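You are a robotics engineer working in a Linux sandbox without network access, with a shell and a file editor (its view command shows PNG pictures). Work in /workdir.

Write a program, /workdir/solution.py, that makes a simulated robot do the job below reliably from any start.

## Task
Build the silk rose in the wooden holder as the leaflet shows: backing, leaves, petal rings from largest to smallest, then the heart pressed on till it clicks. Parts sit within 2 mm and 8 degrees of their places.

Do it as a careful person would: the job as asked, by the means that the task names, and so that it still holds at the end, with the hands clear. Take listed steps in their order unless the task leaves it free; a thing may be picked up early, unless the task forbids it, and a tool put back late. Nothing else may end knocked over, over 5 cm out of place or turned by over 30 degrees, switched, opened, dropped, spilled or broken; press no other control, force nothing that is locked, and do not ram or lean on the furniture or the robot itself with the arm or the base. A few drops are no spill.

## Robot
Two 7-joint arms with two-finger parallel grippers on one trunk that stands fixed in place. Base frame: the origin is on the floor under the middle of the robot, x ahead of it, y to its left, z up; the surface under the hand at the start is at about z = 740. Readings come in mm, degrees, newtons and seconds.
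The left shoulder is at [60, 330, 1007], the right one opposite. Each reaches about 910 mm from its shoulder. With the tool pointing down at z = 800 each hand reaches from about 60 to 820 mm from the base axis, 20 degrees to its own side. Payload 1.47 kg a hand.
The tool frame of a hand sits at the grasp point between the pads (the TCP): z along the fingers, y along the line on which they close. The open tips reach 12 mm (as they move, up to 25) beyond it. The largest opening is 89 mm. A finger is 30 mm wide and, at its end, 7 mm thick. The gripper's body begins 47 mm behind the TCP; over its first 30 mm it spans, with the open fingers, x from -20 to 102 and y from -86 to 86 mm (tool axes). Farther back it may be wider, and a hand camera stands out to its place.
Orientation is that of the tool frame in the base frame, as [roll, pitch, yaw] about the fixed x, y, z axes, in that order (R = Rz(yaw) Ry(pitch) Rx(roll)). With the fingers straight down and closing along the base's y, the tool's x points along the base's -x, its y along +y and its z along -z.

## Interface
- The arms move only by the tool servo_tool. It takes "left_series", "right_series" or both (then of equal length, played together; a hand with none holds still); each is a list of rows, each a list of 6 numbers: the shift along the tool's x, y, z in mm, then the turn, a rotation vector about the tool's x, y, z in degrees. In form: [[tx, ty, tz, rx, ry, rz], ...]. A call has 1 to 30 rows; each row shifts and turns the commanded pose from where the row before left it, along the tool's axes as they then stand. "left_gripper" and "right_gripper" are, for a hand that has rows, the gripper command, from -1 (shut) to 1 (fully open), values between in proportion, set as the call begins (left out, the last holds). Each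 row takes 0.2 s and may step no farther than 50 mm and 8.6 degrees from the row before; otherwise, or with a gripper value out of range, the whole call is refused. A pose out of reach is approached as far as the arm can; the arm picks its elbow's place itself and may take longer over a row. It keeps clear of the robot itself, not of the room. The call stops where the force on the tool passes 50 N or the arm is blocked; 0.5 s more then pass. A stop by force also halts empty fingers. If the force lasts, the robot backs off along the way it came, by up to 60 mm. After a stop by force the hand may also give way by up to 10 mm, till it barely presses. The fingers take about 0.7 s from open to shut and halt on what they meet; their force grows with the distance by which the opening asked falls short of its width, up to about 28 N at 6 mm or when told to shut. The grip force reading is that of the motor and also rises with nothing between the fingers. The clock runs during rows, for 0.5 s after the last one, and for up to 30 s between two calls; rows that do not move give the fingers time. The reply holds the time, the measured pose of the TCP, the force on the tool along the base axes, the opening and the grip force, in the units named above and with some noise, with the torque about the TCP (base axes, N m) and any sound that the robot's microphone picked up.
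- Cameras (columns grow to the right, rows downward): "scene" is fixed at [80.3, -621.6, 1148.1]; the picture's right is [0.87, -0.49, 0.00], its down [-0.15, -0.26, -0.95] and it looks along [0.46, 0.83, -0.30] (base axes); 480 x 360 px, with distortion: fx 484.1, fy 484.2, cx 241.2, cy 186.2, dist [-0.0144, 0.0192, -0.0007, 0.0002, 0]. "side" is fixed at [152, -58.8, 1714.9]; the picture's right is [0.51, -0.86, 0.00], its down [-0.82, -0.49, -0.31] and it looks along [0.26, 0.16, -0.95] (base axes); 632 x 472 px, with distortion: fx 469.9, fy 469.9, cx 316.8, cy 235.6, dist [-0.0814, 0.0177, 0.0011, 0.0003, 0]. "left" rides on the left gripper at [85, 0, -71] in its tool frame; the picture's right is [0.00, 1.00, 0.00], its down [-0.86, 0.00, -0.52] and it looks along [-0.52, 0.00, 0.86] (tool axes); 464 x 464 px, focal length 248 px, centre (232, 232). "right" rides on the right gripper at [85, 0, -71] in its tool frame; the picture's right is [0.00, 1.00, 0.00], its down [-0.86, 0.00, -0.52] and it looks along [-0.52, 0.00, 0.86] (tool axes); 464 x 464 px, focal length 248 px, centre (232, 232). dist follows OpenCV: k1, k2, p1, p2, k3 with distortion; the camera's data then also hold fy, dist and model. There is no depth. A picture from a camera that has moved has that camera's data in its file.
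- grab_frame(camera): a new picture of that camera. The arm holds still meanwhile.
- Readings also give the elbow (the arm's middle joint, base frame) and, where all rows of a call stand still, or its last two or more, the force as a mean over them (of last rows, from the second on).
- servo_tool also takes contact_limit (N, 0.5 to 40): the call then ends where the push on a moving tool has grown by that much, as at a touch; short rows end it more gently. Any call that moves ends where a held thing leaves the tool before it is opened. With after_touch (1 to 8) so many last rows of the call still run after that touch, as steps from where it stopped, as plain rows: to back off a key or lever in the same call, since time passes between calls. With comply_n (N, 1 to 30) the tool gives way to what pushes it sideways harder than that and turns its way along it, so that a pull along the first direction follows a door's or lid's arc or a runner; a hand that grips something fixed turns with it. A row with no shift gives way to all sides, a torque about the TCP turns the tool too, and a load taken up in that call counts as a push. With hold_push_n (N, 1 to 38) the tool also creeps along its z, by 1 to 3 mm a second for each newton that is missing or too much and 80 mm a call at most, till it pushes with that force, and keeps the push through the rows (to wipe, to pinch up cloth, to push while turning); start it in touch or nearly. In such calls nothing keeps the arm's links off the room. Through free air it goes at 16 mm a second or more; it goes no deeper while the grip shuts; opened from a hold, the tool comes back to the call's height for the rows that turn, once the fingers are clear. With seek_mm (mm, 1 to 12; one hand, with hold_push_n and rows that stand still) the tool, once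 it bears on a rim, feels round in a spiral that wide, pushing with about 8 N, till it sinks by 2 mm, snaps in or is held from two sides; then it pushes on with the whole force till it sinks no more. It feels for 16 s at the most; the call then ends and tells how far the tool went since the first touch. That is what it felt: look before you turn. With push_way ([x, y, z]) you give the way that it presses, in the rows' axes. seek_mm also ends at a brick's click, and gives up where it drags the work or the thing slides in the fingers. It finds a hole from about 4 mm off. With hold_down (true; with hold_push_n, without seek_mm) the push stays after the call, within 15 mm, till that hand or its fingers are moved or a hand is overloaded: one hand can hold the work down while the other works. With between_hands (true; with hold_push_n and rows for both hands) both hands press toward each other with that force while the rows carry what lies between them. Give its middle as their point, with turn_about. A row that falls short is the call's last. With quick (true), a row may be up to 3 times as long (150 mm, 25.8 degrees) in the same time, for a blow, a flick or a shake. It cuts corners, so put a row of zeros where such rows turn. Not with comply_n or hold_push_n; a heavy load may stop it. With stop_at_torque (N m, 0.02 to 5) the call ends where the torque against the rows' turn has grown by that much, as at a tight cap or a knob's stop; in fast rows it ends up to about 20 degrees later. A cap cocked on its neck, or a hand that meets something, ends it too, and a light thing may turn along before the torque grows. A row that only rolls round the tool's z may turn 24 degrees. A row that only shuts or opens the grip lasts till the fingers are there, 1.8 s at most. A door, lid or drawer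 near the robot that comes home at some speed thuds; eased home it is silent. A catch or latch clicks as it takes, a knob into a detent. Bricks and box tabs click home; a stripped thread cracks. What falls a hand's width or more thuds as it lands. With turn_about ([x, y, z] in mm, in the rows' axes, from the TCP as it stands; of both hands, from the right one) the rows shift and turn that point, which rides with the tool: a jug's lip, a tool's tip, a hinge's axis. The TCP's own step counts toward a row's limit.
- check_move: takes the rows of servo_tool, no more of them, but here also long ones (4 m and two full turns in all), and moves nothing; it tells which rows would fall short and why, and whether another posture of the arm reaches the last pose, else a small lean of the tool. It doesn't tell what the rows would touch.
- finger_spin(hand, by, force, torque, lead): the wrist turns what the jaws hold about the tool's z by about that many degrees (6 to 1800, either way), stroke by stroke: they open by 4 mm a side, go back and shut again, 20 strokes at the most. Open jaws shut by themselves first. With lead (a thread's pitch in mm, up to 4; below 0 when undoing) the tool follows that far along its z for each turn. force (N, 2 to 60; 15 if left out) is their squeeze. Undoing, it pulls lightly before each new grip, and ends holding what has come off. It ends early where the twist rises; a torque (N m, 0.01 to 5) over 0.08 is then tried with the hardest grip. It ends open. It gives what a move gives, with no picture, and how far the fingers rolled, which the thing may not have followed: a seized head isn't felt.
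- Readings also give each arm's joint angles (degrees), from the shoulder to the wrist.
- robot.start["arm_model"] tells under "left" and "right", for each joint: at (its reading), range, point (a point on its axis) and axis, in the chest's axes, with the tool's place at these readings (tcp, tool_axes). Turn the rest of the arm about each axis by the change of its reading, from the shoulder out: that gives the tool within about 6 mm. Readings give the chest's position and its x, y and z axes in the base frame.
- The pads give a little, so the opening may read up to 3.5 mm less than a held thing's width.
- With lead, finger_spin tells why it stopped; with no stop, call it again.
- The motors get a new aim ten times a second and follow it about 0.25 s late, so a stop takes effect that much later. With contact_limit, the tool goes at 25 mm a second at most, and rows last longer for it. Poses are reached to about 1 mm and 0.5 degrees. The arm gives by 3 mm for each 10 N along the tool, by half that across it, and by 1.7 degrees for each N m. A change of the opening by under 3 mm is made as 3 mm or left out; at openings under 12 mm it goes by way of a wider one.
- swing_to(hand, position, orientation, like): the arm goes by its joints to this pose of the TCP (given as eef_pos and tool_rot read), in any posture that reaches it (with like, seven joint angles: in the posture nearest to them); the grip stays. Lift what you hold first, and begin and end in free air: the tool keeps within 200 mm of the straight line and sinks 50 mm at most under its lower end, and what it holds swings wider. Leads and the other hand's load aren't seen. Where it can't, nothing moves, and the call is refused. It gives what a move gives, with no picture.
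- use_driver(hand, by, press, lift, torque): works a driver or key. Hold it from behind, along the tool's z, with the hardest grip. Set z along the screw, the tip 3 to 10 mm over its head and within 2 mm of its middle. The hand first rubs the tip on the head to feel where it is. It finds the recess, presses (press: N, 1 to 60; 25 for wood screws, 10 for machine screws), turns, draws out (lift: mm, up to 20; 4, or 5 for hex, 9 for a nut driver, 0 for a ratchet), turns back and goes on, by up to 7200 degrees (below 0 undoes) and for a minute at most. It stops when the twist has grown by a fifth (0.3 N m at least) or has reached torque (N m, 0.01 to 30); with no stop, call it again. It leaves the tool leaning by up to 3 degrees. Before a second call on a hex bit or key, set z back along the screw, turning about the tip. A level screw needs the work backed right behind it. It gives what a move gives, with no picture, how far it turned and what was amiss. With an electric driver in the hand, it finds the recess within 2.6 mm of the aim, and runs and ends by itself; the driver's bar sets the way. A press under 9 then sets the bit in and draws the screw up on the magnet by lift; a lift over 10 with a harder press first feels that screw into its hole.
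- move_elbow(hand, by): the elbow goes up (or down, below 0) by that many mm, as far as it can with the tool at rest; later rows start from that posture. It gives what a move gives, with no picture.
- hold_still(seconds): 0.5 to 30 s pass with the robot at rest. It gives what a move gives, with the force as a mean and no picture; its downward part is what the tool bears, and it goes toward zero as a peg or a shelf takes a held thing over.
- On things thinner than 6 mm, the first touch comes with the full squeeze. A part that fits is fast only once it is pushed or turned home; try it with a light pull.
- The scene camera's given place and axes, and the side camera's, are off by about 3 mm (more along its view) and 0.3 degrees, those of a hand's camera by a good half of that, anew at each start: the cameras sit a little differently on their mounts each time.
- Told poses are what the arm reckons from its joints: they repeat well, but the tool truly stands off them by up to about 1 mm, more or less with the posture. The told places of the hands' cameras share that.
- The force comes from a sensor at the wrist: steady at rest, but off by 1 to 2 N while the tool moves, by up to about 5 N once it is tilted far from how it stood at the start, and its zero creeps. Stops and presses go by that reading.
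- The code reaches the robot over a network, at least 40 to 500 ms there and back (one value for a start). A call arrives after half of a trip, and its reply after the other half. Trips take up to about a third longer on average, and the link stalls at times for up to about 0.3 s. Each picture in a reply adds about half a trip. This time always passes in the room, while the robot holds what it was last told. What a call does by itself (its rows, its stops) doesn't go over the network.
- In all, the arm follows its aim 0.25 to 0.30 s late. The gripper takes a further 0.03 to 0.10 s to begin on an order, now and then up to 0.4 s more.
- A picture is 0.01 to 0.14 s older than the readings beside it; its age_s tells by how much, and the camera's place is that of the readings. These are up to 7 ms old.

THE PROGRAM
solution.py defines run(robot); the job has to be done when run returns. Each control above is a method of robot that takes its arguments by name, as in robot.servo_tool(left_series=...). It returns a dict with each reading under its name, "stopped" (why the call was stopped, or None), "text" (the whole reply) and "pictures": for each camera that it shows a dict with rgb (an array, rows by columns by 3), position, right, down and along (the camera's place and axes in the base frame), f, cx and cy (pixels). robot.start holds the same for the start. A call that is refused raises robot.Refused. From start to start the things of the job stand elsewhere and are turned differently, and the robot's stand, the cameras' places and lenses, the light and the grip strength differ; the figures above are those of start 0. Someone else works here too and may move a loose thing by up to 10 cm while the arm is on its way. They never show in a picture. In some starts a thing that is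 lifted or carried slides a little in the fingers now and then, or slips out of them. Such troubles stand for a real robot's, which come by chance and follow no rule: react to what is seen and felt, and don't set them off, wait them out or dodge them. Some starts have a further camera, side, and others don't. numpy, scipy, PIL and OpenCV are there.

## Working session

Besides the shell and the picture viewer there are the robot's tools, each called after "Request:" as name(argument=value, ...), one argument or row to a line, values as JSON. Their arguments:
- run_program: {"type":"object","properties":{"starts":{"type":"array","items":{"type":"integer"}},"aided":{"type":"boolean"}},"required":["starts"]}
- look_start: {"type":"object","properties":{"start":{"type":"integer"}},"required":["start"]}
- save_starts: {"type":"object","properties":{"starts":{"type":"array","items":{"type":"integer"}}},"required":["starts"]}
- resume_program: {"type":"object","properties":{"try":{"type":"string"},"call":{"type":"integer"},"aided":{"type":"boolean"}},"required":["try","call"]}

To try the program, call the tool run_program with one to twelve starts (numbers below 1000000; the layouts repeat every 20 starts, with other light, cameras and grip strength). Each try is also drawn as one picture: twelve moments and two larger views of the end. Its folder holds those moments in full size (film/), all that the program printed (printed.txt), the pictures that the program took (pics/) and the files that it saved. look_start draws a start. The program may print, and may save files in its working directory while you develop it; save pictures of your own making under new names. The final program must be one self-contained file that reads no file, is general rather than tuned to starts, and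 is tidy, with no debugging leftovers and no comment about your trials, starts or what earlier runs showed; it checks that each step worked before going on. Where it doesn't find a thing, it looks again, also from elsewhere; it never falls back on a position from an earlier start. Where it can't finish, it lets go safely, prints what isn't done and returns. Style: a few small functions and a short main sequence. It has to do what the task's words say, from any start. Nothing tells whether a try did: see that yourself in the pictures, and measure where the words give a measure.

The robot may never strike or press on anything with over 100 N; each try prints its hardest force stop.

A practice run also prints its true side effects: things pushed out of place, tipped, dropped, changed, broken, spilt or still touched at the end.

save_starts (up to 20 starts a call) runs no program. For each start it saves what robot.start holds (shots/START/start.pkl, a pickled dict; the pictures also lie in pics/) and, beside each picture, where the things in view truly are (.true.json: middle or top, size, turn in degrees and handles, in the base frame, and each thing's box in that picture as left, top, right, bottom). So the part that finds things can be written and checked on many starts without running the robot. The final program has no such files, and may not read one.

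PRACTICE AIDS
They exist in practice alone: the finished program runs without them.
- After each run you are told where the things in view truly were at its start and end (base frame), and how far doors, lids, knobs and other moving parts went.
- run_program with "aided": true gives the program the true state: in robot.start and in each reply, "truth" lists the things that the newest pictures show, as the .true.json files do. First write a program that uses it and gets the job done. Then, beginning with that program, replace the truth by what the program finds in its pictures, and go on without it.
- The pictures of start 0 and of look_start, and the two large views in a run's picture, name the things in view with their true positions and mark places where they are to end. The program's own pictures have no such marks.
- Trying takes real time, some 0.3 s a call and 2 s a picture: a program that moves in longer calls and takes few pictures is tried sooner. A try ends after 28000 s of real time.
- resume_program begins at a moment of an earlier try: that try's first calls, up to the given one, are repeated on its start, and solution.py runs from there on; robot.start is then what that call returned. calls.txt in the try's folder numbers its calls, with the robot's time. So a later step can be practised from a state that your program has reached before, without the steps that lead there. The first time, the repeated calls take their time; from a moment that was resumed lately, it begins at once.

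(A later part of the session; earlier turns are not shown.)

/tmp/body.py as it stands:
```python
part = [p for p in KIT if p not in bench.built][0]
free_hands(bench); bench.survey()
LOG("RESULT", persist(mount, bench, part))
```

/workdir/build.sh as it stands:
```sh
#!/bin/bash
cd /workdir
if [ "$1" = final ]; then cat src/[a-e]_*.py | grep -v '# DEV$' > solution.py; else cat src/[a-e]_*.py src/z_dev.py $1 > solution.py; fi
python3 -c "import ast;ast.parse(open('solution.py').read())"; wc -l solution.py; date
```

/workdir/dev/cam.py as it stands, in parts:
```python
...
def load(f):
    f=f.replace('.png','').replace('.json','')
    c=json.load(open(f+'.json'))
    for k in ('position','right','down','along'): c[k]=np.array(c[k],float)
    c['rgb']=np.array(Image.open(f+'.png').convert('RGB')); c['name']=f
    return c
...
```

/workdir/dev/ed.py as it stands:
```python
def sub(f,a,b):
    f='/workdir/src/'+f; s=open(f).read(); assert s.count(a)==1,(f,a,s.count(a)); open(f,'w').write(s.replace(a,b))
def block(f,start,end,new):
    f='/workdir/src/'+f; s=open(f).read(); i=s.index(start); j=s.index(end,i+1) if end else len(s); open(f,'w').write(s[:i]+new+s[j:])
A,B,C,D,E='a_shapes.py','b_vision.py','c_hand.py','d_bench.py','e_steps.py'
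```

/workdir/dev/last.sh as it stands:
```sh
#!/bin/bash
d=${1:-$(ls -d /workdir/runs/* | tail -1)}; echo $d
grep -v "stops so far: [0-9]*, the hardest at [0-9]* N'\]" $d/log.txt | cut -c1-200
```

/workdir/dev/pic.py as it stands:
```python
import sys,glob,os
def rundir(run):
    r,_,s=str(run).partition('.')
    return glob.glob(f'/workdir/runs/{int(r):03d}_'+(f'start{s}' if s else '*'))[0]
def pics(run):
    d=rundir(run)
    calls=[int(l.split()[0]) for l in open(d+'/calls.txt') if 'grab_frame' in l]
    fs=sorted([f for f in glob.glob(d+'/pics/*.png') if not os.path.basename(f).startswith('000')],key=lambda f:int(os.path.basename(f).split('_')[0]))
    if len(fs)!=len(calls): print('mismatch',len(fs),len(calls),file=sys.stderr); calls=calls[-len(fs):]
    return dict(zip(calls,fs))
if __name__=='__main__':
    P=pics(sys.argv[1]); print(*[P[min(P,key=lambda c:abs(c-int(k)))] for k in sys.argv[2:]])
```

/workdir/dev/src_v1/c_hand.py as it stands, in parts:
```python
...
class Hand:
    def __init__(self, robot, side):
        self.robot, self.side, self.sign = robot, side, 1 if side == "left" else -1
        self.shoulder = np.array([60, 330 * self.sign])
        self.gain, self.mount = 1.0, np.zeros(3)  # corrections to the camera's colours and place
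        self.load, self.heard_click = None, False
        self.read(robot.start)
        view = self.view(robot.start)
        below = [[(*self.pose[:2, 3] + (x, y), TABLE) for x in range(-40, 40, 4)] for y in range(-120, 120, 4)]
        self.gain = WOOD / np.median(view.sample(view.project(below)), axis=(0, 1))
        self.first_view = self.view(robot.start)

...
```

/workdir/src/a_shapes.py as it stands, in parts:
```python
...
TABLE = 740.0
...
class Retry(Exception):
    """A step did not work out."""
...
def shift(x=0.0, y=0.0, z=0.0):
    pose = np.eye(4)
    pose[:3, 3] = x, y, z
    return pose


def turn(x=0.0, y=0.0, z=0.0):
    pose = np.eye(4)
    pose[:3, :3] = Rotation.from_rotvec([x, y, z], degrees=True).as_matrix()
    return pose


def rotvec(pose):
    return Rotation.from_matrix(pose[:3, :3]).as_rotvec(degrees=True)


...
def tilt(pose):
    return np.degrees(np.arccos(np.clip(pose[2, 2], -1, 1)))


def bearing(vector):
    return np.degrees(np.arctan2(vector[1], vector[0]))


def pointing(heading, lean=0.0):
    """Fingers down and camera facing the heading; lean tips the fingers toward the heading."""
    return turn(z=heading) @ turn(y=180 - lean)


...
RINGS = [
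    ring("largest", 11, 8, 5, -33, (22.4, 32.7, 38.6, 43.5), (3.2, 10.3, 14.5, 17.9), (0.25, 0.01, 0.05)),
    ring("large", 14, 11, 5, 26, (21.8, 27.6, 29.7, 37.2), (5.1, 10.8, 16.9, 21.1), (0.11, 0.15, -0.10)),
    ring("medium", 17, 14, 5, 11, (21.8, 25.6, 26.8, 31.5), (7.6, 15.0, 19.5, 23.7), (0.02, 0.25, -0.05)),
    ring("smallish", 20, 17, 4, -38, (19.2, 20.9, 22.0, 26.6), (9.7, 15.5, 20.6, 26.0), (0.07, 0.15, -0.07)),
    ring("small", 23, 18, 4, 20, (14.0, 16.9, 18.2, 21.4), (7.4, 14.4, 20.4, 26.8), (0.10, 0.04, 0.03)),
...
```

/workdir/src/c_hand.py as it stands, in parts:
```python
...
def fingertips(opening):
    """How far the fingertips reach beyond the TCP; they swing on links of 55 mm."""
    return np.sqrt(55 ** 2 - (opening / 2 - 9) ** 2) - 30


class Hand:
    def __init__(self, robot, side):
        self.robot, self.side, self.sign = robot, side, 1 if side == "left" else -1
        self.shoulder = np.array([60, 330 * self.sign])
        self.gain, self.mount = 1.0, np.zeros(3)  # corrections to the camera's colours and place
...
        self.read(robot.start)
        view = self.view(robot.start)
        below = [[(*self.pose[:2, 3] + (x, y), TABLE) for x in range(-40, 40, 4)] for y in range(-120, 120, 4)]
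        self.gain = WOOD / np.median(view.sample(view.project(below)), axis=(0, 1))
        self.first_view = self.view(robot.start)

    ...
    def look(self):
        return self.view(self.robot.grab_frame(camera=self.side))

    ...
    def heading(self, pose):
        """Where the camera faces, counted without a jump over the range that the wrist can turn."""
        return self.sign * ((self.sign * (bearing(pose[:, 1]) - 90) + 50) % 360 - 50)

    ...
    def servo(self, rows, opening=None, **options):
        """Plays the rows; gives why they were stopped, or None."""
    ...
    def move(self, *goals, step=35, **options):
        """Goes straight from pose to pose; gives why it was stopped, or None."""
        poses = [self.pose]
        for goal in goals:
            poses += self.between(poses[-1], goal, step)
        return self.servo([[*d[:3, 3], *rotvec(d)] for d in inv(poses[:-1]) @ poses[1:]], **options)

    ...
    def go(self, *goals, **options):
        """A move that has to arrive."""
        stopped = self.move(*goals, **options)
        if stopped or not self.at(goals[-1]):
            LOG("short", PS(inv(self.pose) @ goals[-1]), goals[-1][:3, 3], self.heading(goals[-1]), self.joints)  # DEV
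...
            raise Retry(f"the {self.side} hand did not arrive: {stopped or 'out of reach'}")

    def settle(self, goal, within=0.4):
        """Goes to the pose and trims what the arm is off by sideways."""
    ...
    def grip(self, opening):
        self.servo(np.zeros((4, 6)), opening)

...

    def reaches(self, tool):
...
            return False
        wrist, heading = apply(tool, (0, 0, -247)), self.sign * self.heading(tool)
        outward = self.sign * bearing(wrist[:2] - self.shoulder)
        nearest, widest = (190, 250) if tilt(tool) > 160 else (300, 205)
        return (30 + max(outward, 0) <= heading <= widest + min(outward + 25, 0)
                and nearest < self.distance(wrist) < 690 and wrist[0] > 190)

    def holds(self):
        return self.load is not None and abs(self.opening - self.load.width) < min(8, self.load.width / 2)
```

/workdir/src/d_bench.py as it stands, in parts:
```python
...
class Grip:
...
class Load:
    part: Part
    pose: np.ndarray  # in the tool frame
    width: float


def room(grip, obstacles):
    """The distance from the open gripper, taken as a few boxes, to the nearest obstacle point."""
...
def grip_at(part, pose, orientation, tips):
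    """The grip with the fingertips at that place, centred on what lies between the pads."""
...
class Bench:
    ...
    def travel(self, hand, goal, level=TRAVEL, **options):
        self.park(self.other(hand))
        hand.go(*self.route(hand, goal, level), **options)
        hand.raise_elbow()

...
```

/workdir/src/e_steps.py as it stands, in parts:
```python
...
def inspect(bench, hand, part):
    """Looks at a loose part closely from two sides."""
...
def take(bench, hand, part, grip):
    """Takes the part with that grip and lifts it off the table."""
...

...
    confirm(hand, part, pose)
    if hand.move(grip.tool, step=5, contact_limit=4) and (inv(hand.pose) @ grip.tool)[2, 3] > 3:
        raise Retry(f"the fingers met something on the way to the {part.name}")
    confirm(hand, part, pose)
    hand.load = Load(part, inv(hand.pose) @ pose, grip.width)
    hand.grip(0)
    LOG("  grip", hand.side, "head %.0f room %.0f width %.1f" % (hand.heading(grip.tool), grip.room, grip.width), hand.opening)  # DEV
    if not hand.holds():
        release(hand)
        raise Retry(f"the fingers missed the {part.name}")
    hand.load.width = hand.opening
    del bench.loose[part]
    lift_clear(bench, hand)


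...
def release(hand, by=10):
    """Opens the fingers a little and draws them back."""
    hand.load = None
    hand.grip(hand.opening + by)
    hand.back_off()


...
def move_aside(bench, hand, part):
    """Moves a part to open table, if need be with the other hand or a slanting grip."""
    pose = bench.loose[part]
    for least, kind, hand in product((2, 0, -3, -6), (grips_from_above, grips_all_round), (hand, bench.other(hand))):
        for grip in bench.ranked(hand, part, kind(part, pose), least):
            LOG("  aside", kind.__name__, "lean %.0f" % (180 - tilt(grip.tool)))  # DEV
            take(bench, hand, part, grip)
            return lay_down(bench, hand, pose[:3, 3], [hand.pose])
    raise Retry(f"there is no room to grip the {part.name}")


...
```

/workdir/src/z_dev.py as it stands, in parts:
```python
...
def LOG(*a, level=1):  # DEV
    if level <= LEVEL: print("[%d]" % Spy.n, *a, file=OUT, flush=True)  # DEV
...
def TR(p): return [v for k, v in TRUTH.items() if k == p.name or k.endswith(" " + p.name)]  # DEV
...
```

```bash
cd /workdir/dev && cat > /tmp/e1.py <<'EOF'
from ed import *
sub(C,"        self.load, self.heard_click = None, False\n","        self.load, self.heard_click, self.unreached = None, False, []\n")
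sub(C,'''            raise Retry(f"the {self.side} hand did not arrive: {stopped or 'out of reach'}")''',
'''            self.unreached += [] if stopped else [goals[-1]]
            raise Retry(f"the {self.side} hand did not arrive: {stopped or 'out of reach'}")''')
sub(C,'''    def reaches(self, tool):
''','''    def reaches(self, tool):
        if any(norm((tool - pose)[:2, 3]) < 60 and norm(rotvec(inv(pose) @ tool)) < 20 for pose in self.unreached):
            return False
''')
sub(E,'''    pose = bench.loose[part]
    bench.travel(hand, grip.tool @ shift(z=-70), opening=grip.opening)
    hand.settle(grip.tool @ shift(z=-25), within=0.8)
''','''    def open_above(tool):
        return all(room(Grip(shift(z=z) @ tool, grip.width), obstacles) > min(grip.room, 5) for z in range(0, 90, 10))

    pose, obstacles = bench.loose[part], bench.obstacles(part)
    approaches = [grip.tool @ shift(z=-back) for back in (25, 40, 55, 70)]
    bench.travel(hand, next(filter(open_above, approaches), approaches[-1]), opening=grip.opening)
    hand.settle(approaches[0], within=0.8)
''')
EOF
python3 /tmp/e1.py 2>&1 || PYTHONPATH=. python3 /tmp/e1.py
sed -i 's/h.shoulder, h.heard_click = np.array(\[60, 330 \* h.sign\]), False;/h.shoulder, h.heard_click, h.unreached = np.array([60, 330 * h.sign]), False, [];/' resume.py; grep -n unreached resume.py ../src/*.py
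cat > /tmp/body2.py <<'EOF'
hand = bench.hands[0]
def show(t): LOG(t, hand.pose[:3,3], hand.reply["left_force"], hand.reply["left_torque"], hand.opening, hand.reply["left_finger_force"], TR(RINGS[5]))
hand.look(); show("start")
for k in range(14):
    hand.servo([[0,0,-2,0,0,0]]); hand.look(); show(k)
EOF
python3 resume.py 38.61 352 /tmp/body2.py 388
```

```text
Traceback (most recent call last):
  File "/tmp/e1.py", line 1, in <module>
    from ed import *
ModuleNotFoundError: No module named 'ed'
resume.py:14:        h.shoulder, h.heard_click, h.unreached = np.array([60, 330 * h.sign]), False, []; h.read(robot.start); bench.hands.append(h)
../src/c_hand.py:15:        self.load, self.heard_click, self.unreached = None, False, []
../src/c_hand.py:81:            self.unreached += [] if stopped else [goals[-1]]
../src/c_hand.py:120:        if any(norm((tool - pose)[:2, 3]) < 60 and norm(rotvec(inv(pose) @ tool)) < 20 for pose in self.unreached):
1162 solution.py
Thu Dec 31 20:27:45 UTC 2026
```

Request:
resume_program(
  try="038_start61",
  call=388,
  aided=true,
)

```text
start 61: the program ran to its end; ended at 813 s after 29 calls; force stops 0; side effects: rb ring6 is still touched; picture: runs/039_start61/film.png
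truly, at the start (base frame, mm): brooch backing middle [599.0, 121.0, 760.0], turned 177.0 degrees; leaf collar middle [420.0, 317.0, 747.0], turned -77.0 degrees; largest petal ring middle [545.0, -334.0, 750.0], turned -51.0 degrees; large petal ring middle [415.0, 89.0, 752.0], turned 132.0 degrees; medium petal ring middle [428.0, -261.0, 753.0], turned 93.0 degrees; smallish petal ring middle [634.0, 311.0, 754.0], turned -115.0 degrees; small petal ring middle [584.0, -86.0, 754.0], turned 23.0 degrees; smallest petal ring middle [353.0, -75.0, 753.0], turned -53.0 degrees; rose heart middle [571.0, 60.0, 750.0], turned -151.0 degrees; leaflet middle [746.0, 10.0, 873.0], turned -89.0 degrees; large yellow ribbon reel middle [762.0, -450.0, 753.0], turned -70.0 degrees
truly, at the end (base frame, mm): brooch backing middle [517.0, 0.0, 785.0], turned -113.0 degrees; leaf collar middle [501.0, 0.0, 780.0], turned -92.0 degrees; largest petal ring middle [516.0, -1.0, 785.0], turned -21.0 degrees; large petal ring middle [517.0, 0.0, 791.0], turned 126.0 degrees; medium petal ring middle [517.0, -1.0, 795.0], turned 126.0 degrees; smallish petal ring middle [516.0, 0.0, 799.0], turned -89.0 degrees; small petal ring middle [517.0, 0.0, 802.0], turned 90.0 degrees; smallest petal ring middle [357.0, 62.0, 779.0], turned -127.0 degrees; rose heart middle [520.0, 106.0, 750.0], turned -70.0 degrees; leaflet middle [746.0, 10.0, 873.0], turned -89.0 degrees; large yellow ribbon reel middle [762.0, -450.0, 753.0], turned -70.0 degrees
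```

```bash
cd /workdir && dev/last.sh
```

```text
/workdir/runs/039_start61
[389] start [357.3  60.  765.3] [0.0, 0.3, 1.8] [0.01, -0.14, -0.01] 31.6 28.2 [([356.0, 62.0, 753.0], -127.0, 179, [739.0, 767.0])]
[391] 0 [356.1  60.7 766.4] [-0.9, 0.1, -0.8] [-0.01, -0.13, 0.01] 31.6 27.6 [([356.0, 62.0, 754.0], -127.0, 179, [740.0, 768.0])]
[393] 1 [356.6  60.3 768.1] [-0.9, 0.0, -0.7] [0.0, -0.13, 0.0] 31.6 28.1 [([356.0, 62.0, 756.0], -127.0, 179, [742.0, 770.0])]
[395] 2 [356.7  60.1 770.1] [-1.0, 0.1, -0.8] [-0.01, -0.14, 0.01] 31.6 27.5 [([356.0, 62.0, 758.0], -127.0, 179, [744.0, 772.0])]
[397] 3 [356.8  60.2 772.1] [-1.0, 0.1, -0.9] [-0.02, -0.15, 0.0] 31.6 28.0 [([356.0, 62.0, 760.0], -127.0, 179, [746.0, 774.0])]
[399] 4 [357.   60.2 774.1] [-0.9, 0.1, -0.7] [-0.02, -0.13, 0.0] 30.8 27.9 [([357.0, 62.0, 761.0], -127.0, 177, [746.0, 776.0])]
[401] 5 [356.8  60.5 776.2] [-0.9, 0.0, -0.9] [0.0, -0.13, 0.0] 30.8 28.0 [([357.0, 62.0, 763.0], -127.0, 177, [748.0, 778.0])]
[403] 6 [356.8  60.4 777.9] [-1.0, 0.0, -0.9] [-0.01, -0.14, 0.01] 30.8 28.1 [([357.0, 62.0, 765.0], -127.0, 177, [750.0, 780.0])]
[405] 7 [356.9  60.3 779.9] [-1.0, 0.1, -0.8] [-0.02, -0.16, 0.01] 30.8 28.3 [([357.0, 62.0, 767.0], -127.0, 177, [752.0, 781.0])]
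[407] 8 [356.9  60.3 782. ] [-0.9, 0.1, -0.8] [-0.01, -0.13, 0.01] 30.8 27.5 [([357.0, 62.0, 769.0], -127.0, 177, [754.0, 784.0])]
[409] 9 [356.9  60.2 784.1] [-0.9, 0.1, -0.8] [-0.01, -0.12, 0.0] 30.8 28.0 [([357.0, 62.0, 771.0], -127.0, 177, [756.0, 786.0])]
[411] 10 [356.7  60.2 786.1] [-0.8, -0.1, -0.9] [0.02, -0.12, 0.01] 30.8 27.7 [([357.0, 62.0, 773.0], -127.0, 177, [758.0, 788.0])]
[413] 11 [356.8  60.3 788. ] [-0.9, -0.1, -1.0] [0.01, -0.13, 0.01] 30.8 28.2 [([357.0, 62.0, 775.0], -127.0, 177, [760.0, 790.0])]
[415] 12 [356.6  60.1 790. ] [-1.0, 0.1, -0.9] [-0.02, -0.16, 0.01] 30.8 27.9 [([357.0, 62.0, 777.0], -127.0, 177, [762.0, 792.0])]
[417] 13 [356.8  60.5 792.1] [-0.9, 0.0, -0.8] [0.0, -0.15, 0.0] 30.8 28.4 [([357.0, 62.0, 779.0], -127.0, 177, [764.0, 794.0])]
```

```bash
cd /workdir/dev && cat > /tmp/e2.py <<'EOF'
from ed import *
sub(C,'''        return self.load is not None and abs(self.opening - self.load.width) < min(8, self.load.width / 2)''',
'''        load = self.load
        return load is not None and abs(self.opening - load.width) < min(8, (load.width - load.asked) / 2)''')
sub(D,'''    pose: np.ndarray  # in the tool frame
    width: float
''','''    pose: np.ndarray  # in the tool frame
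    width: float
    asked: float      # the opening that the fingers drive to
''')
sub(E,'''    hand.load = Load(part, inv(hand.pose) @ pose, grip.width)
    hand.grip(0)
''','''    dome = part in RINGS and tilt(pose) > 150  # fingers that went on shutting would wedge on its slopes
    hand.load = Load(part, inv(hand.pose) @ pose, grip.width, grip.width - 4 if dome else 0)
    hand.grip(hand.load.asked)
''')
EOF
PYTHONPATH=. python3 /tmp/e2.py; python3 resume.py 38.61 352 /tmp/body.py 366
```

```text
1163 solution.py
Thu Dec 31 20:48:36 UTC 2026
```

Request:
resume_program(
  try="038_start61",
  call=366,
  aided=true,
)

```text
start 61: the program ran to its end; ended at 894 s after 74 calls; force stops 0; side effects: none; picture: runs/040_start61/film.png
truly, at the start (base frame, mm): brooch backing middle [599.0, 121.0, 760.0], turned 177.0 degrees; leaf collar middle [420.0, 317.0, 747.0], turned -77.0 degrees; largest petal ring middle [545.0, -334.0, 750.0], turned -51.0 degrees; large petal ring middle [415.0, 89.0, 752.0], turned 132.0 degrees; medium petal ring middle [428.0, -261.0, 753.0], turned 93.0 degrees; smallish petal ring middle [634.0, 311.0, 754.0], turned -115.0 degrees; small petal ring middle [584.0, -86.0, 754.0], turned 23.0 degrees; smallest petal ring middle [353.0, -75.0, 753.0], turned -53.0 degrees; rose heart middle [571.0, 60.0, 750.0], turned -151.0 degrees; leaflet middle [746.0, 10.0, 873.0], turned -89.0 degrees; large yellow ribbon reel middle [762.0, -450.0, 753.0], turned -70.0 degrees
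truly, at the end (base frame, mm): brooch backing middle [516.0, 0.0, 785.0], turned -112.0 degrees; leaf collar middle [501.0, 0.0, 780.0], turned -91.0 degrees; largest petal ring middle [516.0, -1.0, 785.0], turned -20.0 degrees; large petal ring middle [516.0, 0.0, 791.0], turned 126.0 degrees; medium petal ring middle [516.0, 0.0, 795.0], turned 126.0 degrees; smallish petal ring middle [516.0, 0.0, 799.0], turned -89.0 degrees; small petal ring middle [516.0, 0.0, 802.0], turned 91.0 degrees; smallest petal ring middle [516.0, 0.0, 805.0], turned 148.0 degrees; rose heart middle [520.0, 106.0, 750.0], turned -70.0 degrees; leaflet middle [746.0, 10.0, 873.0], turned -89.0 degrees; large yellow ribbon reel middle [762.0, -450.0, 753.0], turned -70.0 degrees
mount: the left hand did not arrive: stopped in row 3 (left hand): the held thing left the tool; the commanded pose is now the measured one
```

```bash
cd /workdir && dev/last.sh; cd dev; python3 resume.py 23.42 194 /tmp/body.py 209
```

```text
/workdir/runs/040_start61
[376] survey missing [] low 0.79 leaflet [ 656.5 -202.7  740.   651.4  217.6  740. ] 418
[381] smallest petal ring [356.4  62.4 765.5] yaw 122.4 tilt 176.7 0.82 moved 1 [([355.0, 61.0, 753.0], -129.0, 179, [739.0, 767.0])]
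[387]   grip left head 92 room 30 width 31.5 31.6
[388]    ! ['stopped in row 3 (left hand): the held thing left the tool; the commanded pose is now the measured one']
[388] short [-0.1 -0.2 -1.3] yaw 0.0 tilt 0.4 [358.2  60.5 785.4] 92.69999999999999 [40.9, 7.5, 1.1, 142.9, 0.1, 29.9, -45.3]
[388] RETRY mount the left hand did not arrive: stopped in row 3 (left hand): the held thing left the tool; the commanded pose is now the measured one
[400] survey missing [] low 0.80 leaflet [ 656.1 -200.6  740.   651.4  217.6  740. ] 418
[405] smallest petal ring [357.   57.8 765.9] yaw 125.7 tilt 177.2 0.82 moved 1 [([355.0, 57.0, 753.0], -125.0, 179, [739.0, 767.0])]
[411]   grip left head 96 room 30 width 31.5 31.6
[414]   laid [383.7  61.9 766.9] yaw 109.5 tilt 119.4 head 60 room 22 0.9
[420] smallest petal ring [390.7  83.4 740.7] yaw 105.6 tilt 0.2 0.81 moved 23 [([389.0, 85.0, 753.0], 116.0, 0, [740.0, 767.0])]
[426]   grip left head 136 room 21 width 31.5 31.6
[429]   held [-0.9 -1.1 -0.4] yaw -2.1 tilt 0.6 0.76 31.6 [436.3  19.7 832.4] yaw 135.3 tilt 0.5 [([433.0, 21.0, 845.0], 147.0, 1, [832.0, 859.0])]
[429]   post area 50
[429]   aim [ 0.6 -0.9]
[433]   lowered [0.6 0.8 6.3] entry 13.5 [-0.7, 0.0, -0.2]
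[434]     [([516.0, 1.0, 810.0], 150.0, 1, [796.0, 824.0])]
[440]     after [([516.0, 0.0, 805.0], 148.0, 0, [791.0, 818.0])]
[440]   post area 46
[440]   rim 0.278 1
[440] RESULT True
1163 solution.py
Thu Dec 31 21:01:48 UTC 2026
```

Request:
resume_program(
  try="023_start42",
  call=209,
  aided=true,
)

```text
start 42: the program ran to its end; ended at 1061 s after 317 calls; force stops 1, the hardest at 50 N; side effects: none; picture: runs/041_start42/film.png
truly, at the start (base frame, mm): brooch backing middle [337.0, 117.0, 760.0], turned -171.0 degrees; leaf collar middle [433.0, 331.0, 747.0], turned 21.0 degrees; largest petal ring middle [624.0, -265.0, 750.0], turned -124.0 degrees; large petal ring middle [558.0, 177.0, 752.0], turned -11.0 degrees; medium petal ring middle [507.0, -171.0, 753.0], turned -120.0 degrees; smallish petal ring middle [591.0, 305.0, 754.0], turned -81.0 degrees; small petal ring middle [357.0, -79.0, 754.0], turned 34.0 degrees; smallest petal ring middle [397.0, 24.0, 753.0], turned -151.0 degrees; rose heart middle [466.0, 211.0, 750.0], turned -42.0 degrees
truly, at the end (base frame, mm): brooch backing middle [517.0, 50.0, 785.0], turned -174.0 degrees; leaf collar middle [527.0, 39.0, 780.0], turned 44.0 degrees; largest petal ring middle [517.0, 51.0, 786.0], turned -91.0 degrees; large petal ring middle [517.0, 50.0, 791.0], turned -19.0 degrees; medium petal ring middle [563.0, -90.0, 753.0], turned 91.0 degrees; smallish petal ring middle [591.0, 305.0, 754.0], turned -81.0 degrees; small petal ring middle [357.0, -79.0, 754.0], turned 34.0 degrees; smallest petal ring middle [397.0, 24.0, 753.0], turned -151.0 degrees; rose heart middle [466.0, 211.0, 750.0], turned -42.0 degrees; leaflet middle [741.0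, 50.0, 873.0], turned -90.0 degrees; large yellow ribbon reel middle [762.0, -400.0, 753.0], turned -70.0 degrees; brown stock box middle [762.0, 500.0, 769.0], turned -91.0 degrees
mount: the right hand did not arrive: stopped in row 3 (right hand): the held thing left the tool; the commanded pose is now the measured one
mount: the right hand did not arrive: stopped in row 3 (right hand): the held thing left the tool; the commanded pose is now the measured one
mount: the right hand did not arrive: stopped in row 3 (right hand): the held thing left the tool; the commanded pose is now the measured one
mount: the fingers missed the medium petal ring
mount: the right hand did not arrive: stopped in row 3 (right hand): the held thing left the tool; the commanded pose is now the measured one
mount: the fingers missed the medium petal ring
mount: the right hand did not arrive: stopped in row 3 (right hand): the held thing left the tool; the commanded pose is now the measured one
mount: the right hand did not arrive: stopped in row 3 (right hand): the held thing left the tool; the commanded pose is now the measured one
mount: the fingers missed the medium petal ring
mount: the right hand did not arrive: stopped in row 3 (right hand): the held thing left the tool; the commanded pose is now the measured one
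mount: the right hand did not arrive: stopped in row 3 (right hand): the held thing left the tool; the commanded pose is now the measured one
mount: the right hand did not arrive: stopped in row 3 (right hand): the held thing left the tool; the commanded pose is now the measured one
```

```bash
cd /workdir && dev/last.sh; ls runs/038_start70 | grep state
```

```text
/workdir/runs/041_start42
[219] survey missing [] low 0.82 leaflet [ 647.9 -156.8  740.   646.7  257.2  740. ] 418
[223] medium petal ring [ 549.4 -111.5  763.9] yaw 172.4 tilt 179.2 0.84 moved 1 [([550.0, -111.0, 753.0], 130.0, 179, [739.0, 766.0])]
[229]   grip right head -98 room 18 width 62.1 60.3
[230]    ! ['stopped in row 3 (right hand): the held thing left the tool; the commanded pose is now the measured one']
[230] short [ 1.3  1.  -7. ] yaw -0.0 tilt 0.4 [ 549.3 -109.8  782.6] -97.80052360329472 [29.2, 28.0, -5.4, 113.6, 4.6, 38.2, -61.3]
[230] RETRY mount the right hand did not arrive: stopped in row 3 (right hand): the held thing left the tool; the commanded pose is now the measured one
[242] survey missing [] low 0.77 leaflet [ 648.  -154.8  740.   646.7  257.2  740. ] 418
[246] medium petal ring [ 548.7 -114.   763.7] yaw 101.2 tilt 179.2 0.85 moved 1 [([550.0, -114.0, 753.0], 131.0, 179, [739.0, 766.0])]
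[253]   grip right head -97 room 19 width 62.1 60.7
[254]    ! ['stopped in row 3 (right hand): the held thing left the tool; the commanded pose is now the measured one']
[254] short [ 0.7  1.1 -7.8] yaw -0.1 tilt 0.2 [ 548.1 -113.1  782. ] -96.70104719701942 [33.5, 28.3, -10.1, 113.8, 7.9, 38.6, -64.8]
[254] RETRY mount the right hand did not arrive: stopped in row 3 (right hand): the held thing left the tool; the commanded pose is now the measured one
[256]    ! ['stopped in row 1 (right hand): the held thing left the tool; the commanded pose is now the measured one']
[266] survey missing [] low 0.77 leaflet [ 648.2 -154.8  740.   646.9  255.2  740. ] 418
[270] medium petal ring [ 552.8 -119.4  763.2] yaw 141.0 tilt 179.1 0.85 moved 1 [([554.0, -119.0, 753.0], 99.0, 179, [739.0, 766.0])]
[276]   grip right head -93 room 20 width 62.1 60.7
[277]    ! ['stopped in row 3 (right hand): the held thing left the tool; the commanded pose is now the measured one']
[277] short [ 0.7  1.9 -8.9] yaw 0.0 tilt 0.2 [ 554.8 -119.1  781.9] -93.10052360329473 [37.7, 29.5, -15.4, 112.8, 11.9, 39.1, -71.9]
[277] RETRY mount the right hand did not arrive: stopped in row 3 (right hand): the held thing left the tool; the commanded pose is now the measured one
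[289] survey missing [] low 0.79 leaflet [ 648.5 -156.8  740.   646.5  255.2  740. ] 418
[293] medium petal ring [ 553.  -116.3  762.8] yaw 141.5 tilt 178.8 0.85 moved 0 [([554.0, -116.0, 753.0], 99.0, 179, [739.0, 766.0])]
[299]   grip right head -93 room 19 width 62.1 59.9
[301] RETRY mount the fingers missed the medium petal ring
[312] survey missing [] low 0.80 leaflet [ 648.1 -156.8  740.   646.8  255.2  740. ] 418
[316] medium petal ring [ 554.8 -115.5  763.5] yaw 140.4 tilt 178.6 0.85 moved 0 [([555.0, -115.0, 753.0], 98.0, 179, [739.0, 766.0])]
[322]   grip right head -94 room 19 width 62.1 60.7
[323]    ! ['stopped in row 3 (right hand): the held thing left the tool; the commanded pose is now the measured one']
[323] short [  1.8   1.7 -10.6] yaw -0.1 tilt 0.4 [ 556.6 -114.9  782. ] -93.40069812673863 [47.7, 32.3, -26.1, 111.4, 21.4, 41.1, -77.7]
[323] RETRY mount the right hand did not arrive: stopped in row 3 (right hand): the held thing left the tool; the commanded pose is now the measured one
[338] survey missing [] low 0.81 leaflet [ 648.5 -154.8  740.   646.6  255.2  740. ] 418
[342] medium petal ring [ 554.3 -113.9  763.1] yaw 140.5 tilt 179.3 0.84 moved 1 [([555.0, -114.0, 753.0], 98.0, 179, [739.0, 766.0])]
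[348]   grip right head -93 room 19 width 62.1 59.9
[350] RETRY mount the fingers missed the medium petal ring
[364] survey missing [] low 0.80 leaflet [ 648.3 -154.8  740.   646.4  257.2  740. ] 418
[369] medium petal ring [ 557.8 -112.9  763.3] yaw 139.2 tilt 178.9 0.85 moved 1 [([559.0, -113.0, 753.0], 97.0, 179, [739.0, 766.0])]
[375]    ! ['stops so far: 1, the hardest at 50 N', 'stopped in row 1 (right hand): the force on the tool passed its limit at 50 N (the readings are from after the']
[375]   grip right head -95 room 19 width 62.1 61.4
[378]   laid [ 551.1 -130.9  772.9] yaw 149.1 tilt 106.9 head -110 room 32 -3.9
[384] medium petal ring [ 556.7 -111.7  763.3] yaw 138.0 tilt 179.4 0.84 moved 20 [([558.0, -112.0, 753.0], 96.0, 179, [739.0, 766.0])]
[390]   grip right head -96 room 18 width 62.1 60.3
[391]    ! ['stops so far: 1, the hardest at 50 N', 'stopped in row 3 (right hand): the held thing left the tool; the commanded pose is now the measured one']
[391] short [  1.6   1.6 -10.8] yaw -0.0 tilt 0.1 [ 559.5 -111.3  782.4] -95.9 [19.7, 29.7, 4.2, 111.3, -3.5, 38.8, -58.0]
[391] RETRY mount the right hand did not arrive: stopped in row 3 (right hand): the held thing left the tool; the commanded pose is now the measured one
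[403] survey missing [] low 0.80 leaflet [ 648.2 -156.8  740.   646.9  255.2  740. ] 418
[407] medium petal ring [ 557.6 -111.1  763.1] yaw 138.3 tilt 179.1 0.85 moved 1 [([558.0, -111.0, 753.0], 96.0, 179, [739.0, 766.0])]
[414]   grip right head -96 room 18 width 62.1 60.3
[415]    ! ['stops so far: 1, the hardest at 50 N', 'stopped in row 3 (right hand): the held thing left the tool; the commanded pose is now the measured one']
[415] short [ 0.2  1.1 -5. ] yaw 0.0 tilt 0.1 [ 559.5 -110.4  782.2] -95.60104720499436 [23.9, 29.2, -0.1, 111.1, 0.1, 39.5, -60.7]
[415] RETRY mount the right hand did not arrive: stopped in row 3 (right hand): the held thing left the tool; the commanded pose is now the measured one
[427] survey missing [] low 0.80 leaflet [ 647.7 -156.8  740.   647.3  255.2  740. ] 418
[431] medium petal ring [ 557.  -108.3  762.9] yaw -154.2 tilt 179.5 0.85 moved 1 [([558.0, -108.0, 753.0], 92.0, 179, [739.0, 766.0])]
[438]    ! ['stops so far: 1, the hardest at 50 N', 'stopped in row 4 (right hand): the held thing left the tool; the commanded pose is now the measured one']
[438]   grip right head -100 room 17 width 62.1 60.3
[441]   laid [ 550.9 -111.2  773.1] yaw 171.6 tilt 106.4 head -110 room 25 -3.6
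[447] medium petal ring [ 558.7 -100.1  763.2] yaw -155.1 tilt 179.0 0.84 moved 14 [([559.0, -100.0, 753.0], 91.0, 179, [739.0, 766.0])]
[454]   grip right head -101 room 16 width 62.1 59.9
[456] RETRY mount the fingers missed the medium petal ring
[467] survey missing [] low 0.81 leaflet [ 647.5 -154.8  740.   647.4  257.2  740. ] 418
[471] medium petal ring [560.  -99.  763.3] yaw 131.8 tilt 178.8 0.84 moved 1 [([561.0, -99.0, 753.0], 89.0, 179, [739.0, 766.0])]
[477]   grip right head -102 room 16 width 62.1 61.0
[478]    ! ['stops so far: 1, the hardest at 50 N', 'stopped in row 3 (right hand): the held thing left the tool; the commanded pose is now the measured one']
[478] short [ 1.   1.5 -7.9] yaw -0.1 tilt 0.1 [561.1 -98.  781.4] -102.20104719701945 [12.9, 31.2, 12.8, 109.3, -10.1, 40.3, -46.0]
[478] RETRY mount the right hand did not arrive: stopped in row 3 (right hand): the held thing left the tool; the commanded pose is now the measured one
[490] survey missing [] low 0.82 leaflet [ 648.  -154.8  740.   647.   255.2  740. ] 418
[494] medium petal ring [560.  -92.6 763.6] yaw -156.8 tilt 178.5 0.85 moved 0 [([561.0, -92.0, 753.0], 89.0, 179, [739.0, 766.0])]
[500]   grip right head -103 room 16 width 62.1 60.3
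[501]    ! ['stops so far: 1, the hardest at 50 N', 'stopped in row 3 (right hand): the held thing left the tool; the commanded pose is now the measured one']
[501] short [  1.1  -0.5 -15.2] yaw 0.0 tilt 0.3 [562.1 -91.2 782.6] -102.40052359691481 [19.0, 32.2, 6.7, 108.2, -4.9, 39.5, -49.1]
[501] RETRY mount the right hand did not arrive: stopped in row 3 (right hand): the held thing left the tool; the commanded pose is now the measured one
[513] survey missing [] low 0.82 leaflet [ 648.1 -156.8  740.   647.3  255.2  740. ] 418
[517] medium petal ring [562.4 -92.3 763.4] yaw 131.9 tilt 178.6 0.85 moved 1 [([563.0, -92.0, 753.0], 90.0, 179, [739.0, 766.0])]
[525]   grip right head -102 room 16 width 62.1 60.3
[526]    ! ['stops so far: 1, the hardest at 50 N', 'stopped in row 3 (right hand): the held thing left the tool; the commanded pose is now the measured one']
[526] short [ 1.4  1.  -5.5] yaw -0.3 tilt 0.4 [563.6 -90.5 782.6] -101.80000000000001 [25.3, 31.1, 0.2, 107.6, -0.8, 41.3, -51.8]
[526] RETRY mount the right hand did not arrive: stopped in row 3 (right hand): the held thing left the tool; the commanded pose is now the measured one
[526] RESULT False
state_0.pkl
state_10.pkl
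state_145.pkl
state_161.pkl
state_19.pkl
state_201.pkl
state_262.pkl
state_286.pkl
state_30.pkl
state_45.pkl
state_736.pkl
state_92.pkl
```

```bash
cd /workdir; ls runs/041_start42/pics | grep png | head -20 | tr '\n' ' '; cat dev/mont.py; sed -n 1,30p dev/pic.py
```

```text
249_left.png 251_left.png 254_right.png 256_right.png 259_right.png 261_right.png 264_right.png 266_right.png 274_left.png 276_left.png 279_right.png 281_right.png 284_right.png 286_right.png 290_right.png 292_right.png 299_left.png 302_left.png 305_right.png 307_right.png import sys
from PIL import Image
# usage: mont.py out cols scale rot files...
out,cols,scale,rot=sys.argv[1],int(sys.argv[2]),float(sys.argv[3]),int(sys.argv[4]); fs=sys.argv[5:]
crop=None
if ',' in fs[0]: crop=tuple(map(int,fs[0].split(','))); fs=fs[1:]
from PIL import ImageDraw
ims=[Image.open(f).convert('RGB') for f in fs]
if crop: ims=[i.crop(crop) for i in ims]
ims=[i.rotate(rot) for i in ims]
w=int(max(i.width for i in ims)*scale); h=int(max(i.height for i in ims)*scale)
W=Image.new('RGB',(w*cols,h*((len(ims)+cols-1)//cols)))
for k,im in enumerate(ims):
    W.paste(im.resize((int(im.width*scale),int(im.height*scale)),Image.LANCZOS),((k%cols)*w,(k//cols)*h))
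    ImageDraw.Draw(W).text(((k%cols)*w+3,(k//cols)*h+3),fs[k].split('/')[-1],fill=(0,255,255))
W.point(lambda v:int((v/255)**.6*255)).save(out,quality=88)
import sys,glob,os
def rundir(run):
    r,_,s=str(run).partition('.')
    return glob.glob(f'/workdir/runs/{int(r):03d}_'+(f'start{s}' if s else '*'))[0]
def pics(run):
    d=rundir(run)
    calls=[int(l.split()[0]) for l in open(d+'/calls.txt') if 'grab_frame' in l]
    fs=sorted([f for f in glob.glob(d+'/pics/*.png') if not os.path.basename(f).startswith('000')],key=lambda f:int(os.path.basename(f).split('_')[0]))
    if len(fs)!=len(calls): print('mismatch',len(fs),len(calls),file=sys.stderr); calls=calls[-len(fs):]
    return dict(zip(calls,fs))
if __name__=='__main__':
    P=pics(sys.argv[1]); print(*[P[min(P,key=lambda c:abs(c-int(k)))] for k in sys.argv[2:]])
```

```bash
cd /workdir/dev && python3 mont.py /tmp/m.jpg 2 1.6 0 $(python3 pic.py 41.42 221 223 226 228)
```

```text
mismatch 104 164
```

View /tmp/m.jpg

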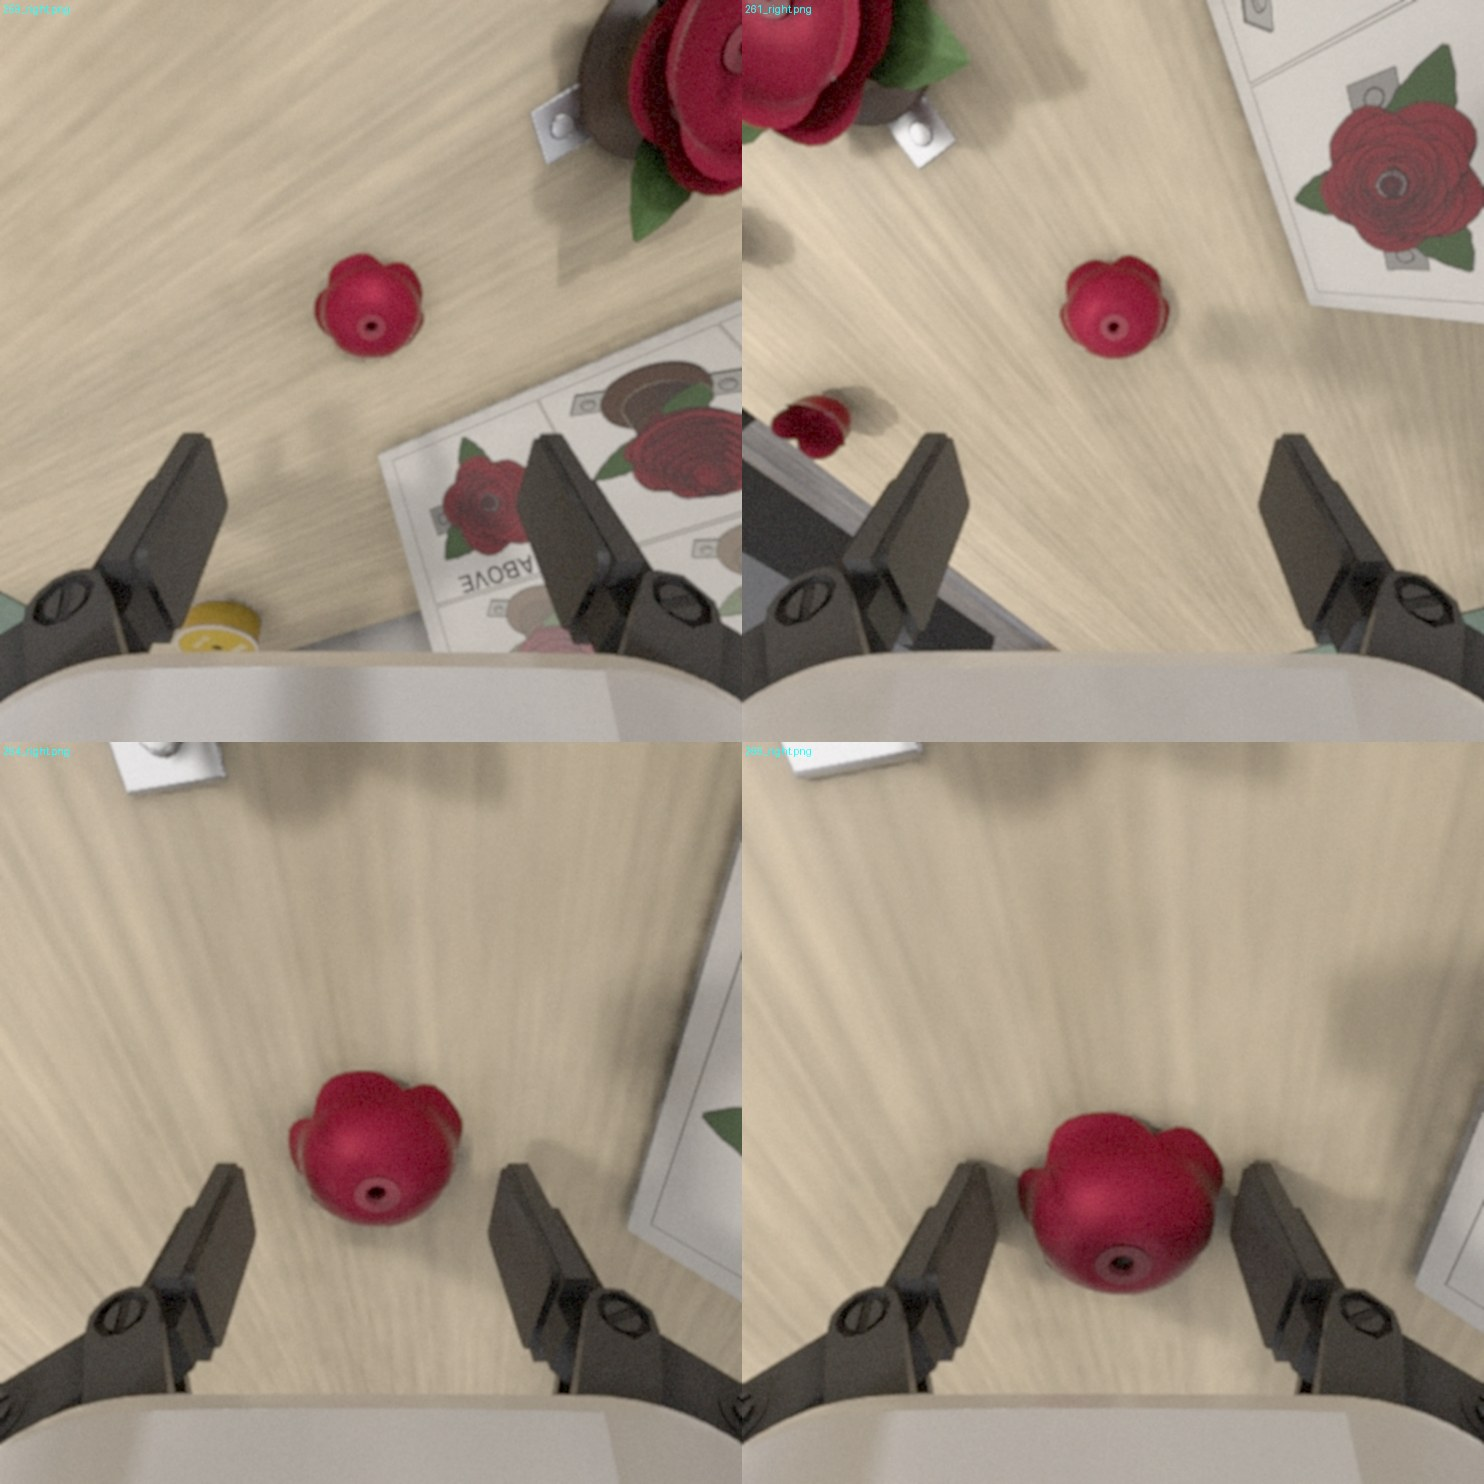

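```bash
cd /workdir/dev && cat > /tmp/body3.py <<'EOF'
hand, part = bench.hands[1], RINGS[2]
def show(t): hand.look(); LOG(t, hand.pose[:3,3], hand.reply["right_force"], hand.opening, hand.reply["right_finger_force"], TR(part))
bench.loose[part] = shift(549.4, -111.5, 763.9) @ turn(z=-7.6) @ turn(y=180)
for op, push in ((19, 3), (17, 6)):
    inspect(bench, hand, part); pose = bench.loose[part]
    tool = shift(*pose[:2, 3], pose[2, 3] + fingertips(op)) @ pointing(-100)
    bench.travel(hand, shift(z=15) @ tool, opening=op); hand.settle(shift(z=10) @ tool)
    hand.move(shift(z=-5) @ tool, step=1, contact_limit=2); show("touch")
    hand.servo(np.zeros((4, 6)), hold_push_n=push, hold_down=True); show("pushed")
    hand.servo(np.zeros((5, 6)), 0, hold_push_n=push); show("shut")
    hand.move(shift(z=20) @ hand.pose, step=2); show("lifted")
    hand.move(shift(z=-20) @ hand.pose, step=2, contact_limit=2); release(hand)
for angle, z in ((18, -1), (0, -1), (54, -1), (9, -1)):
    inspect(bench, hand, part); pose = bench.loose[part]
    grip = min((grip_at(part, pose, pointing(bearing(pose[:, 0]) + angle + 72 * k), np.r_[pose[:2, 3], TABLE + z]) for k in range(5)), key=lambda g: abs(hand.heading(g.tool) + 110))
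    bench.travel(hand, shift(z=25) @ grip.tool, opening=grip.width + 6); hand.settle(shift(z=10) @ grip.tool)
    hand.move(grip.tool, step=2, contact_limit=4); show("down %d w %.1f" % (angle, grip.width))
    hand.grip(grip.width - 4); show("shut")
    hand.move(shift(z=20) @ hand.pose, step=1); show("lifted")
    hand.move(shift(z=-19) @ hand.pose, step=2, contact_limit=2); release(hand)
EOF
python3 resume.py 23.42 194 /tmp/body3.py 209
```

```text
1180 solution.py
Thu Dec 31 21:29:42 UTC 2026
```

Request:
resume_program(
  try="023_start42",
  call=209,
  aided=true,
)

```text
start 42: the program ran to its end; ended at 544 s after 106 calls; force stops 0; side effects: none; picture: runs/042_start42/film.png
truly, at the start (base frame, mm): brooch backing middle [337.0, 117.0, 760.0], turned -171.0 degrees; leaf collar middle [433.0, 331.0, 747.0], turned 21.0 degrees; largest petal ring middle [624.0, -265.0, 750.0], turned -124.0 degrees; large petal ring middle [558.0, 177.0, 752.0], turned -11.0 degrees; medium petal ring middle [507.0, -171.0, 753.0], turned -120.0 degrees; smallish petal ring middle [591.0, 305.0, 754.0], turned -81.0 degrees; small petal ring middle [357.0, -79.0, 754.0], turned 34.0 degrees; smallest petal ring middle [397.0, 24.0, 753.0], turned -151.0 degrees; rose heart middle [466.0, 211.0, 750.0], turned -42.0 degrees
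truly, at the end (base frame, mm): brooch backing middle [517.0, 50.0, 785.0], turned -174.0 degrees; leaf collar middle [527.0, 39.0, 780.0], turned 44.0 degrees; largest petal ring middle [517.0, 51.0, 786.0], turned -91.0 degrees; large petal ring middle [517.0, 50.0, 791.0], turned -19.0 degrees; medium petal ring middle [552.0, -107.0, 753.0], turned 132.0 degrees; smallish petal ring middle [591.0, 305.0, 754.0], turned -81.0 degrees; small petal ring middle [357.0, -79.0, 754.0], turned 34.0 degrees; smallest petal ring middle [397.0, 24.0, 753.0], turned -151.0 degrees; rose heart middle [466.0, 211.0, 750.0], turned -42.0 degrees; leaflet middle [741.0, 50.0, 873.0], turned -90.0 degrees; large yellow ribbon reel middle [762.0, -400.0, 753.0], turned -70.0 degrees; brown stock box middle [762.0, 500.0, 769.0], turned -91.0 degrees
```

```bash
cd /workdir && dev/last.sh
```

```text
/workdir/runs/042_start42
[213] medium petal ring [ 549.5 -111.3  763.2] yaw 100.5 tilt 179.2 0.84 moved 0 [([550.0, -111.0, 753.0], 130.0, 179, [739.0, 766.0])]
[225] touch [ 549.8 -111.2  789.9] [0.1, 0.0, 0.4] 18.9 0.1 [([551.0, -111.0, 753.0], 130.0, 179, [739.0, 766.0])]
[227] pushed [ 550.3 -110.9  789.8] [-0.6, -0.2, 3.2] 18.9 0.0 [([551.0, -111.0, 753.0], 130.0, 179, [739.0, 766.0])]
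[229] shut [ 550.  -111.   789.9] [-0.1, -0.2, 2.7] 0.0 21.7 [([552.0, -111.0, 753.0], 130.0, 179, [739.0, 766.0])]
[230]    ! ['stopped in row 3 (right hand): the held thing left the tool; the commanded pose is now the measured one']
[231] lifted [ 549.6 -111.2  792.4] [0.1, 0.2, -0.8] 0.0 23.0 [([552.0, -111.0, 753.0], 130.0, 179, [739.0, 766.0])]
[238] medium petal ring [ 552.3 -110.8  763.3] yaw 172.5 tilt 179.3 0.85 moved 3 [([553.0, -111.0, 753.0], 130.0, 179, [739.0, 766.0])]
[242] touch [ 552.8 -110.5  790.4] [0.3, 0.1, 0.0] 17.0 0.5 [([553.0, -110.0, 753.0], 130.0, 179, [739.0, 766.0])]
[244] pushed [ 553.3 -110.   789.9] [-0.8, -0.3, 5.8] 17.0 0.0 [([554.0, -110.0, 753.0], 130.0, 179, [739.0, 766.0])]
[246] shut [ 552.8 -110.1  789.8] [-0.1, 0.3, 6.1] 0.0 22.3 [([555.0, -110.0, 753.0], 130.0, 179, [739.0, 766.0])]
[247]    ! ['stopped in row 5 (right hand): the held thing left the tool; the commanded pose is now the measured one']
[248] lifted [ 551.7 -111.1  794.4] [0.1, 0.3, -0.2] 0.0 20.4 [([555.0, -111.0, 753.0], 130.0, 179, [739.0, 766.0])]
[255] medium petal ring [ 555.1 -110.7  764. ] yaw 172.3 tilt 179.1 0.85 moved 3 [([556.0, -110.0, 753.0], 130.0, 179, [739.0, 766.0])]
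[260] down 18 w 62.1 [ 554.  -110.4  759.5] [0.0, -0.3, 0.5] 68.5 0.1 [([556.0, -110.0, 753.0], 130.0, 179, [739.0, 766.0])]
[262] shut [ 554.4 -110.3  761.5] [0.4, 0.6, 3.2] 61.0 17.2 [([556.0, -110.0, 753.0], 130.0, 179, [739.0, 766.0])]
[263]    ! ['stopped in row 7 (right hand): the held thing left the tool; the commanded pose is now the measured one']
[264] lifted [ 552.9 -111.2  764.9] [0.2, 0.1, -0.4] 58.8 2.1 [([554.0, -110.0, 753.0], 131.0, 179, [739.0, 766.0])]
[271] medium petal ring [ 553.3 -109.9  763.8] yaw 173.4 tilt 179.2 0.84 moved 2 [([554.0, -110.0, 753.0], 131.0, 179, [739.0, 766.0])]
[275] down 0 w 63.6 [ 552.1 -110.2  758.8] [0.4, -0.1, 0.5] 69.6 0.5 [([554.0, -110.0, 753.0], 131.0, 179, [739.0, 766.0])]
[277] shut [ 552.8 -108.9  761.7] [-1.1, -0.3, 5.3] 62.5 16.6 [([553.0, -108.0, 753.0], 132.0, 179, [739.0, 767.0])]
[278]    ! ['stopped in row 10 (right hand): the held thing left the tool; the commanded pose is now the measured one']
[279] lifted [ 552.2 -109.9  767.4] [-0.2, 0.1, -0.5] 59.9 0.1 [([552.0, -108.0, 753.0], 136.0, 179, [739.0, 766.0])]
[286] medium petal ring [ 552.5 -108.9  763.7] yaw 179.3 tilt 179.6 0.85 moved 1 [([553.0, -109.0, 753.0], 137.0, 179, [739.0, 766.0])]
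[291] down 54 w 62.1 [ 552.6 -109.3  759.6] [0.3, 0.3, -0.1] 68.1 0.1 [([553.0, -109.0, 753.0], 137.0, 179, [739.0, 766.0])]
[293] shut [ 553.5 -108.5  761.9] [0.5, 0.4, 2.9] 61.0 17.7 [([553.0, -108.0, 753.0], 137.0, 178, [739.0, 767.0])]
[295] lifted [ 552.3 -108.7  781.1] [0.3, 0.0, -0.4] 61.0 18.3 [([552.0, -108.0, 772.0], 137.0, 178, [758.0, 786.0])]
[302] medium petal ring [ 551.2 -108.4  763.5] yaw 108.0 tilt 179.4 0.84 moved 1 [([552.0, -108.0, 753.0], 138.0, 179, [739.0, 766.0])]
[308] down 9 w 63.2 [ 550.9 -107.8  759.1] [0.0, -0.2, 0.6] 68.8 0.2 [([552.0, -108.0, 753.0], 138.0, 179, [739.0, 766.0])]
[310] shut [ 551.9 -107.1  762.6] [-0.3, -0.2, 6.5] 60.7 16.1 [([553.0, -108.0, 753.0], 136.0, 179, [739.0, 766.0])]
[311]    ! ['stopped in row 7 (right hand): the held thing left the tool; the commanded pose is now the measured one']
[312] lifted [ 550.4 -108.1  765.8] [0.4, 0.1, -0.2] 58.8 0.0 [([551.0, -107.0, 753.0], 132.0, 179, [739.0, 766.0])]
```

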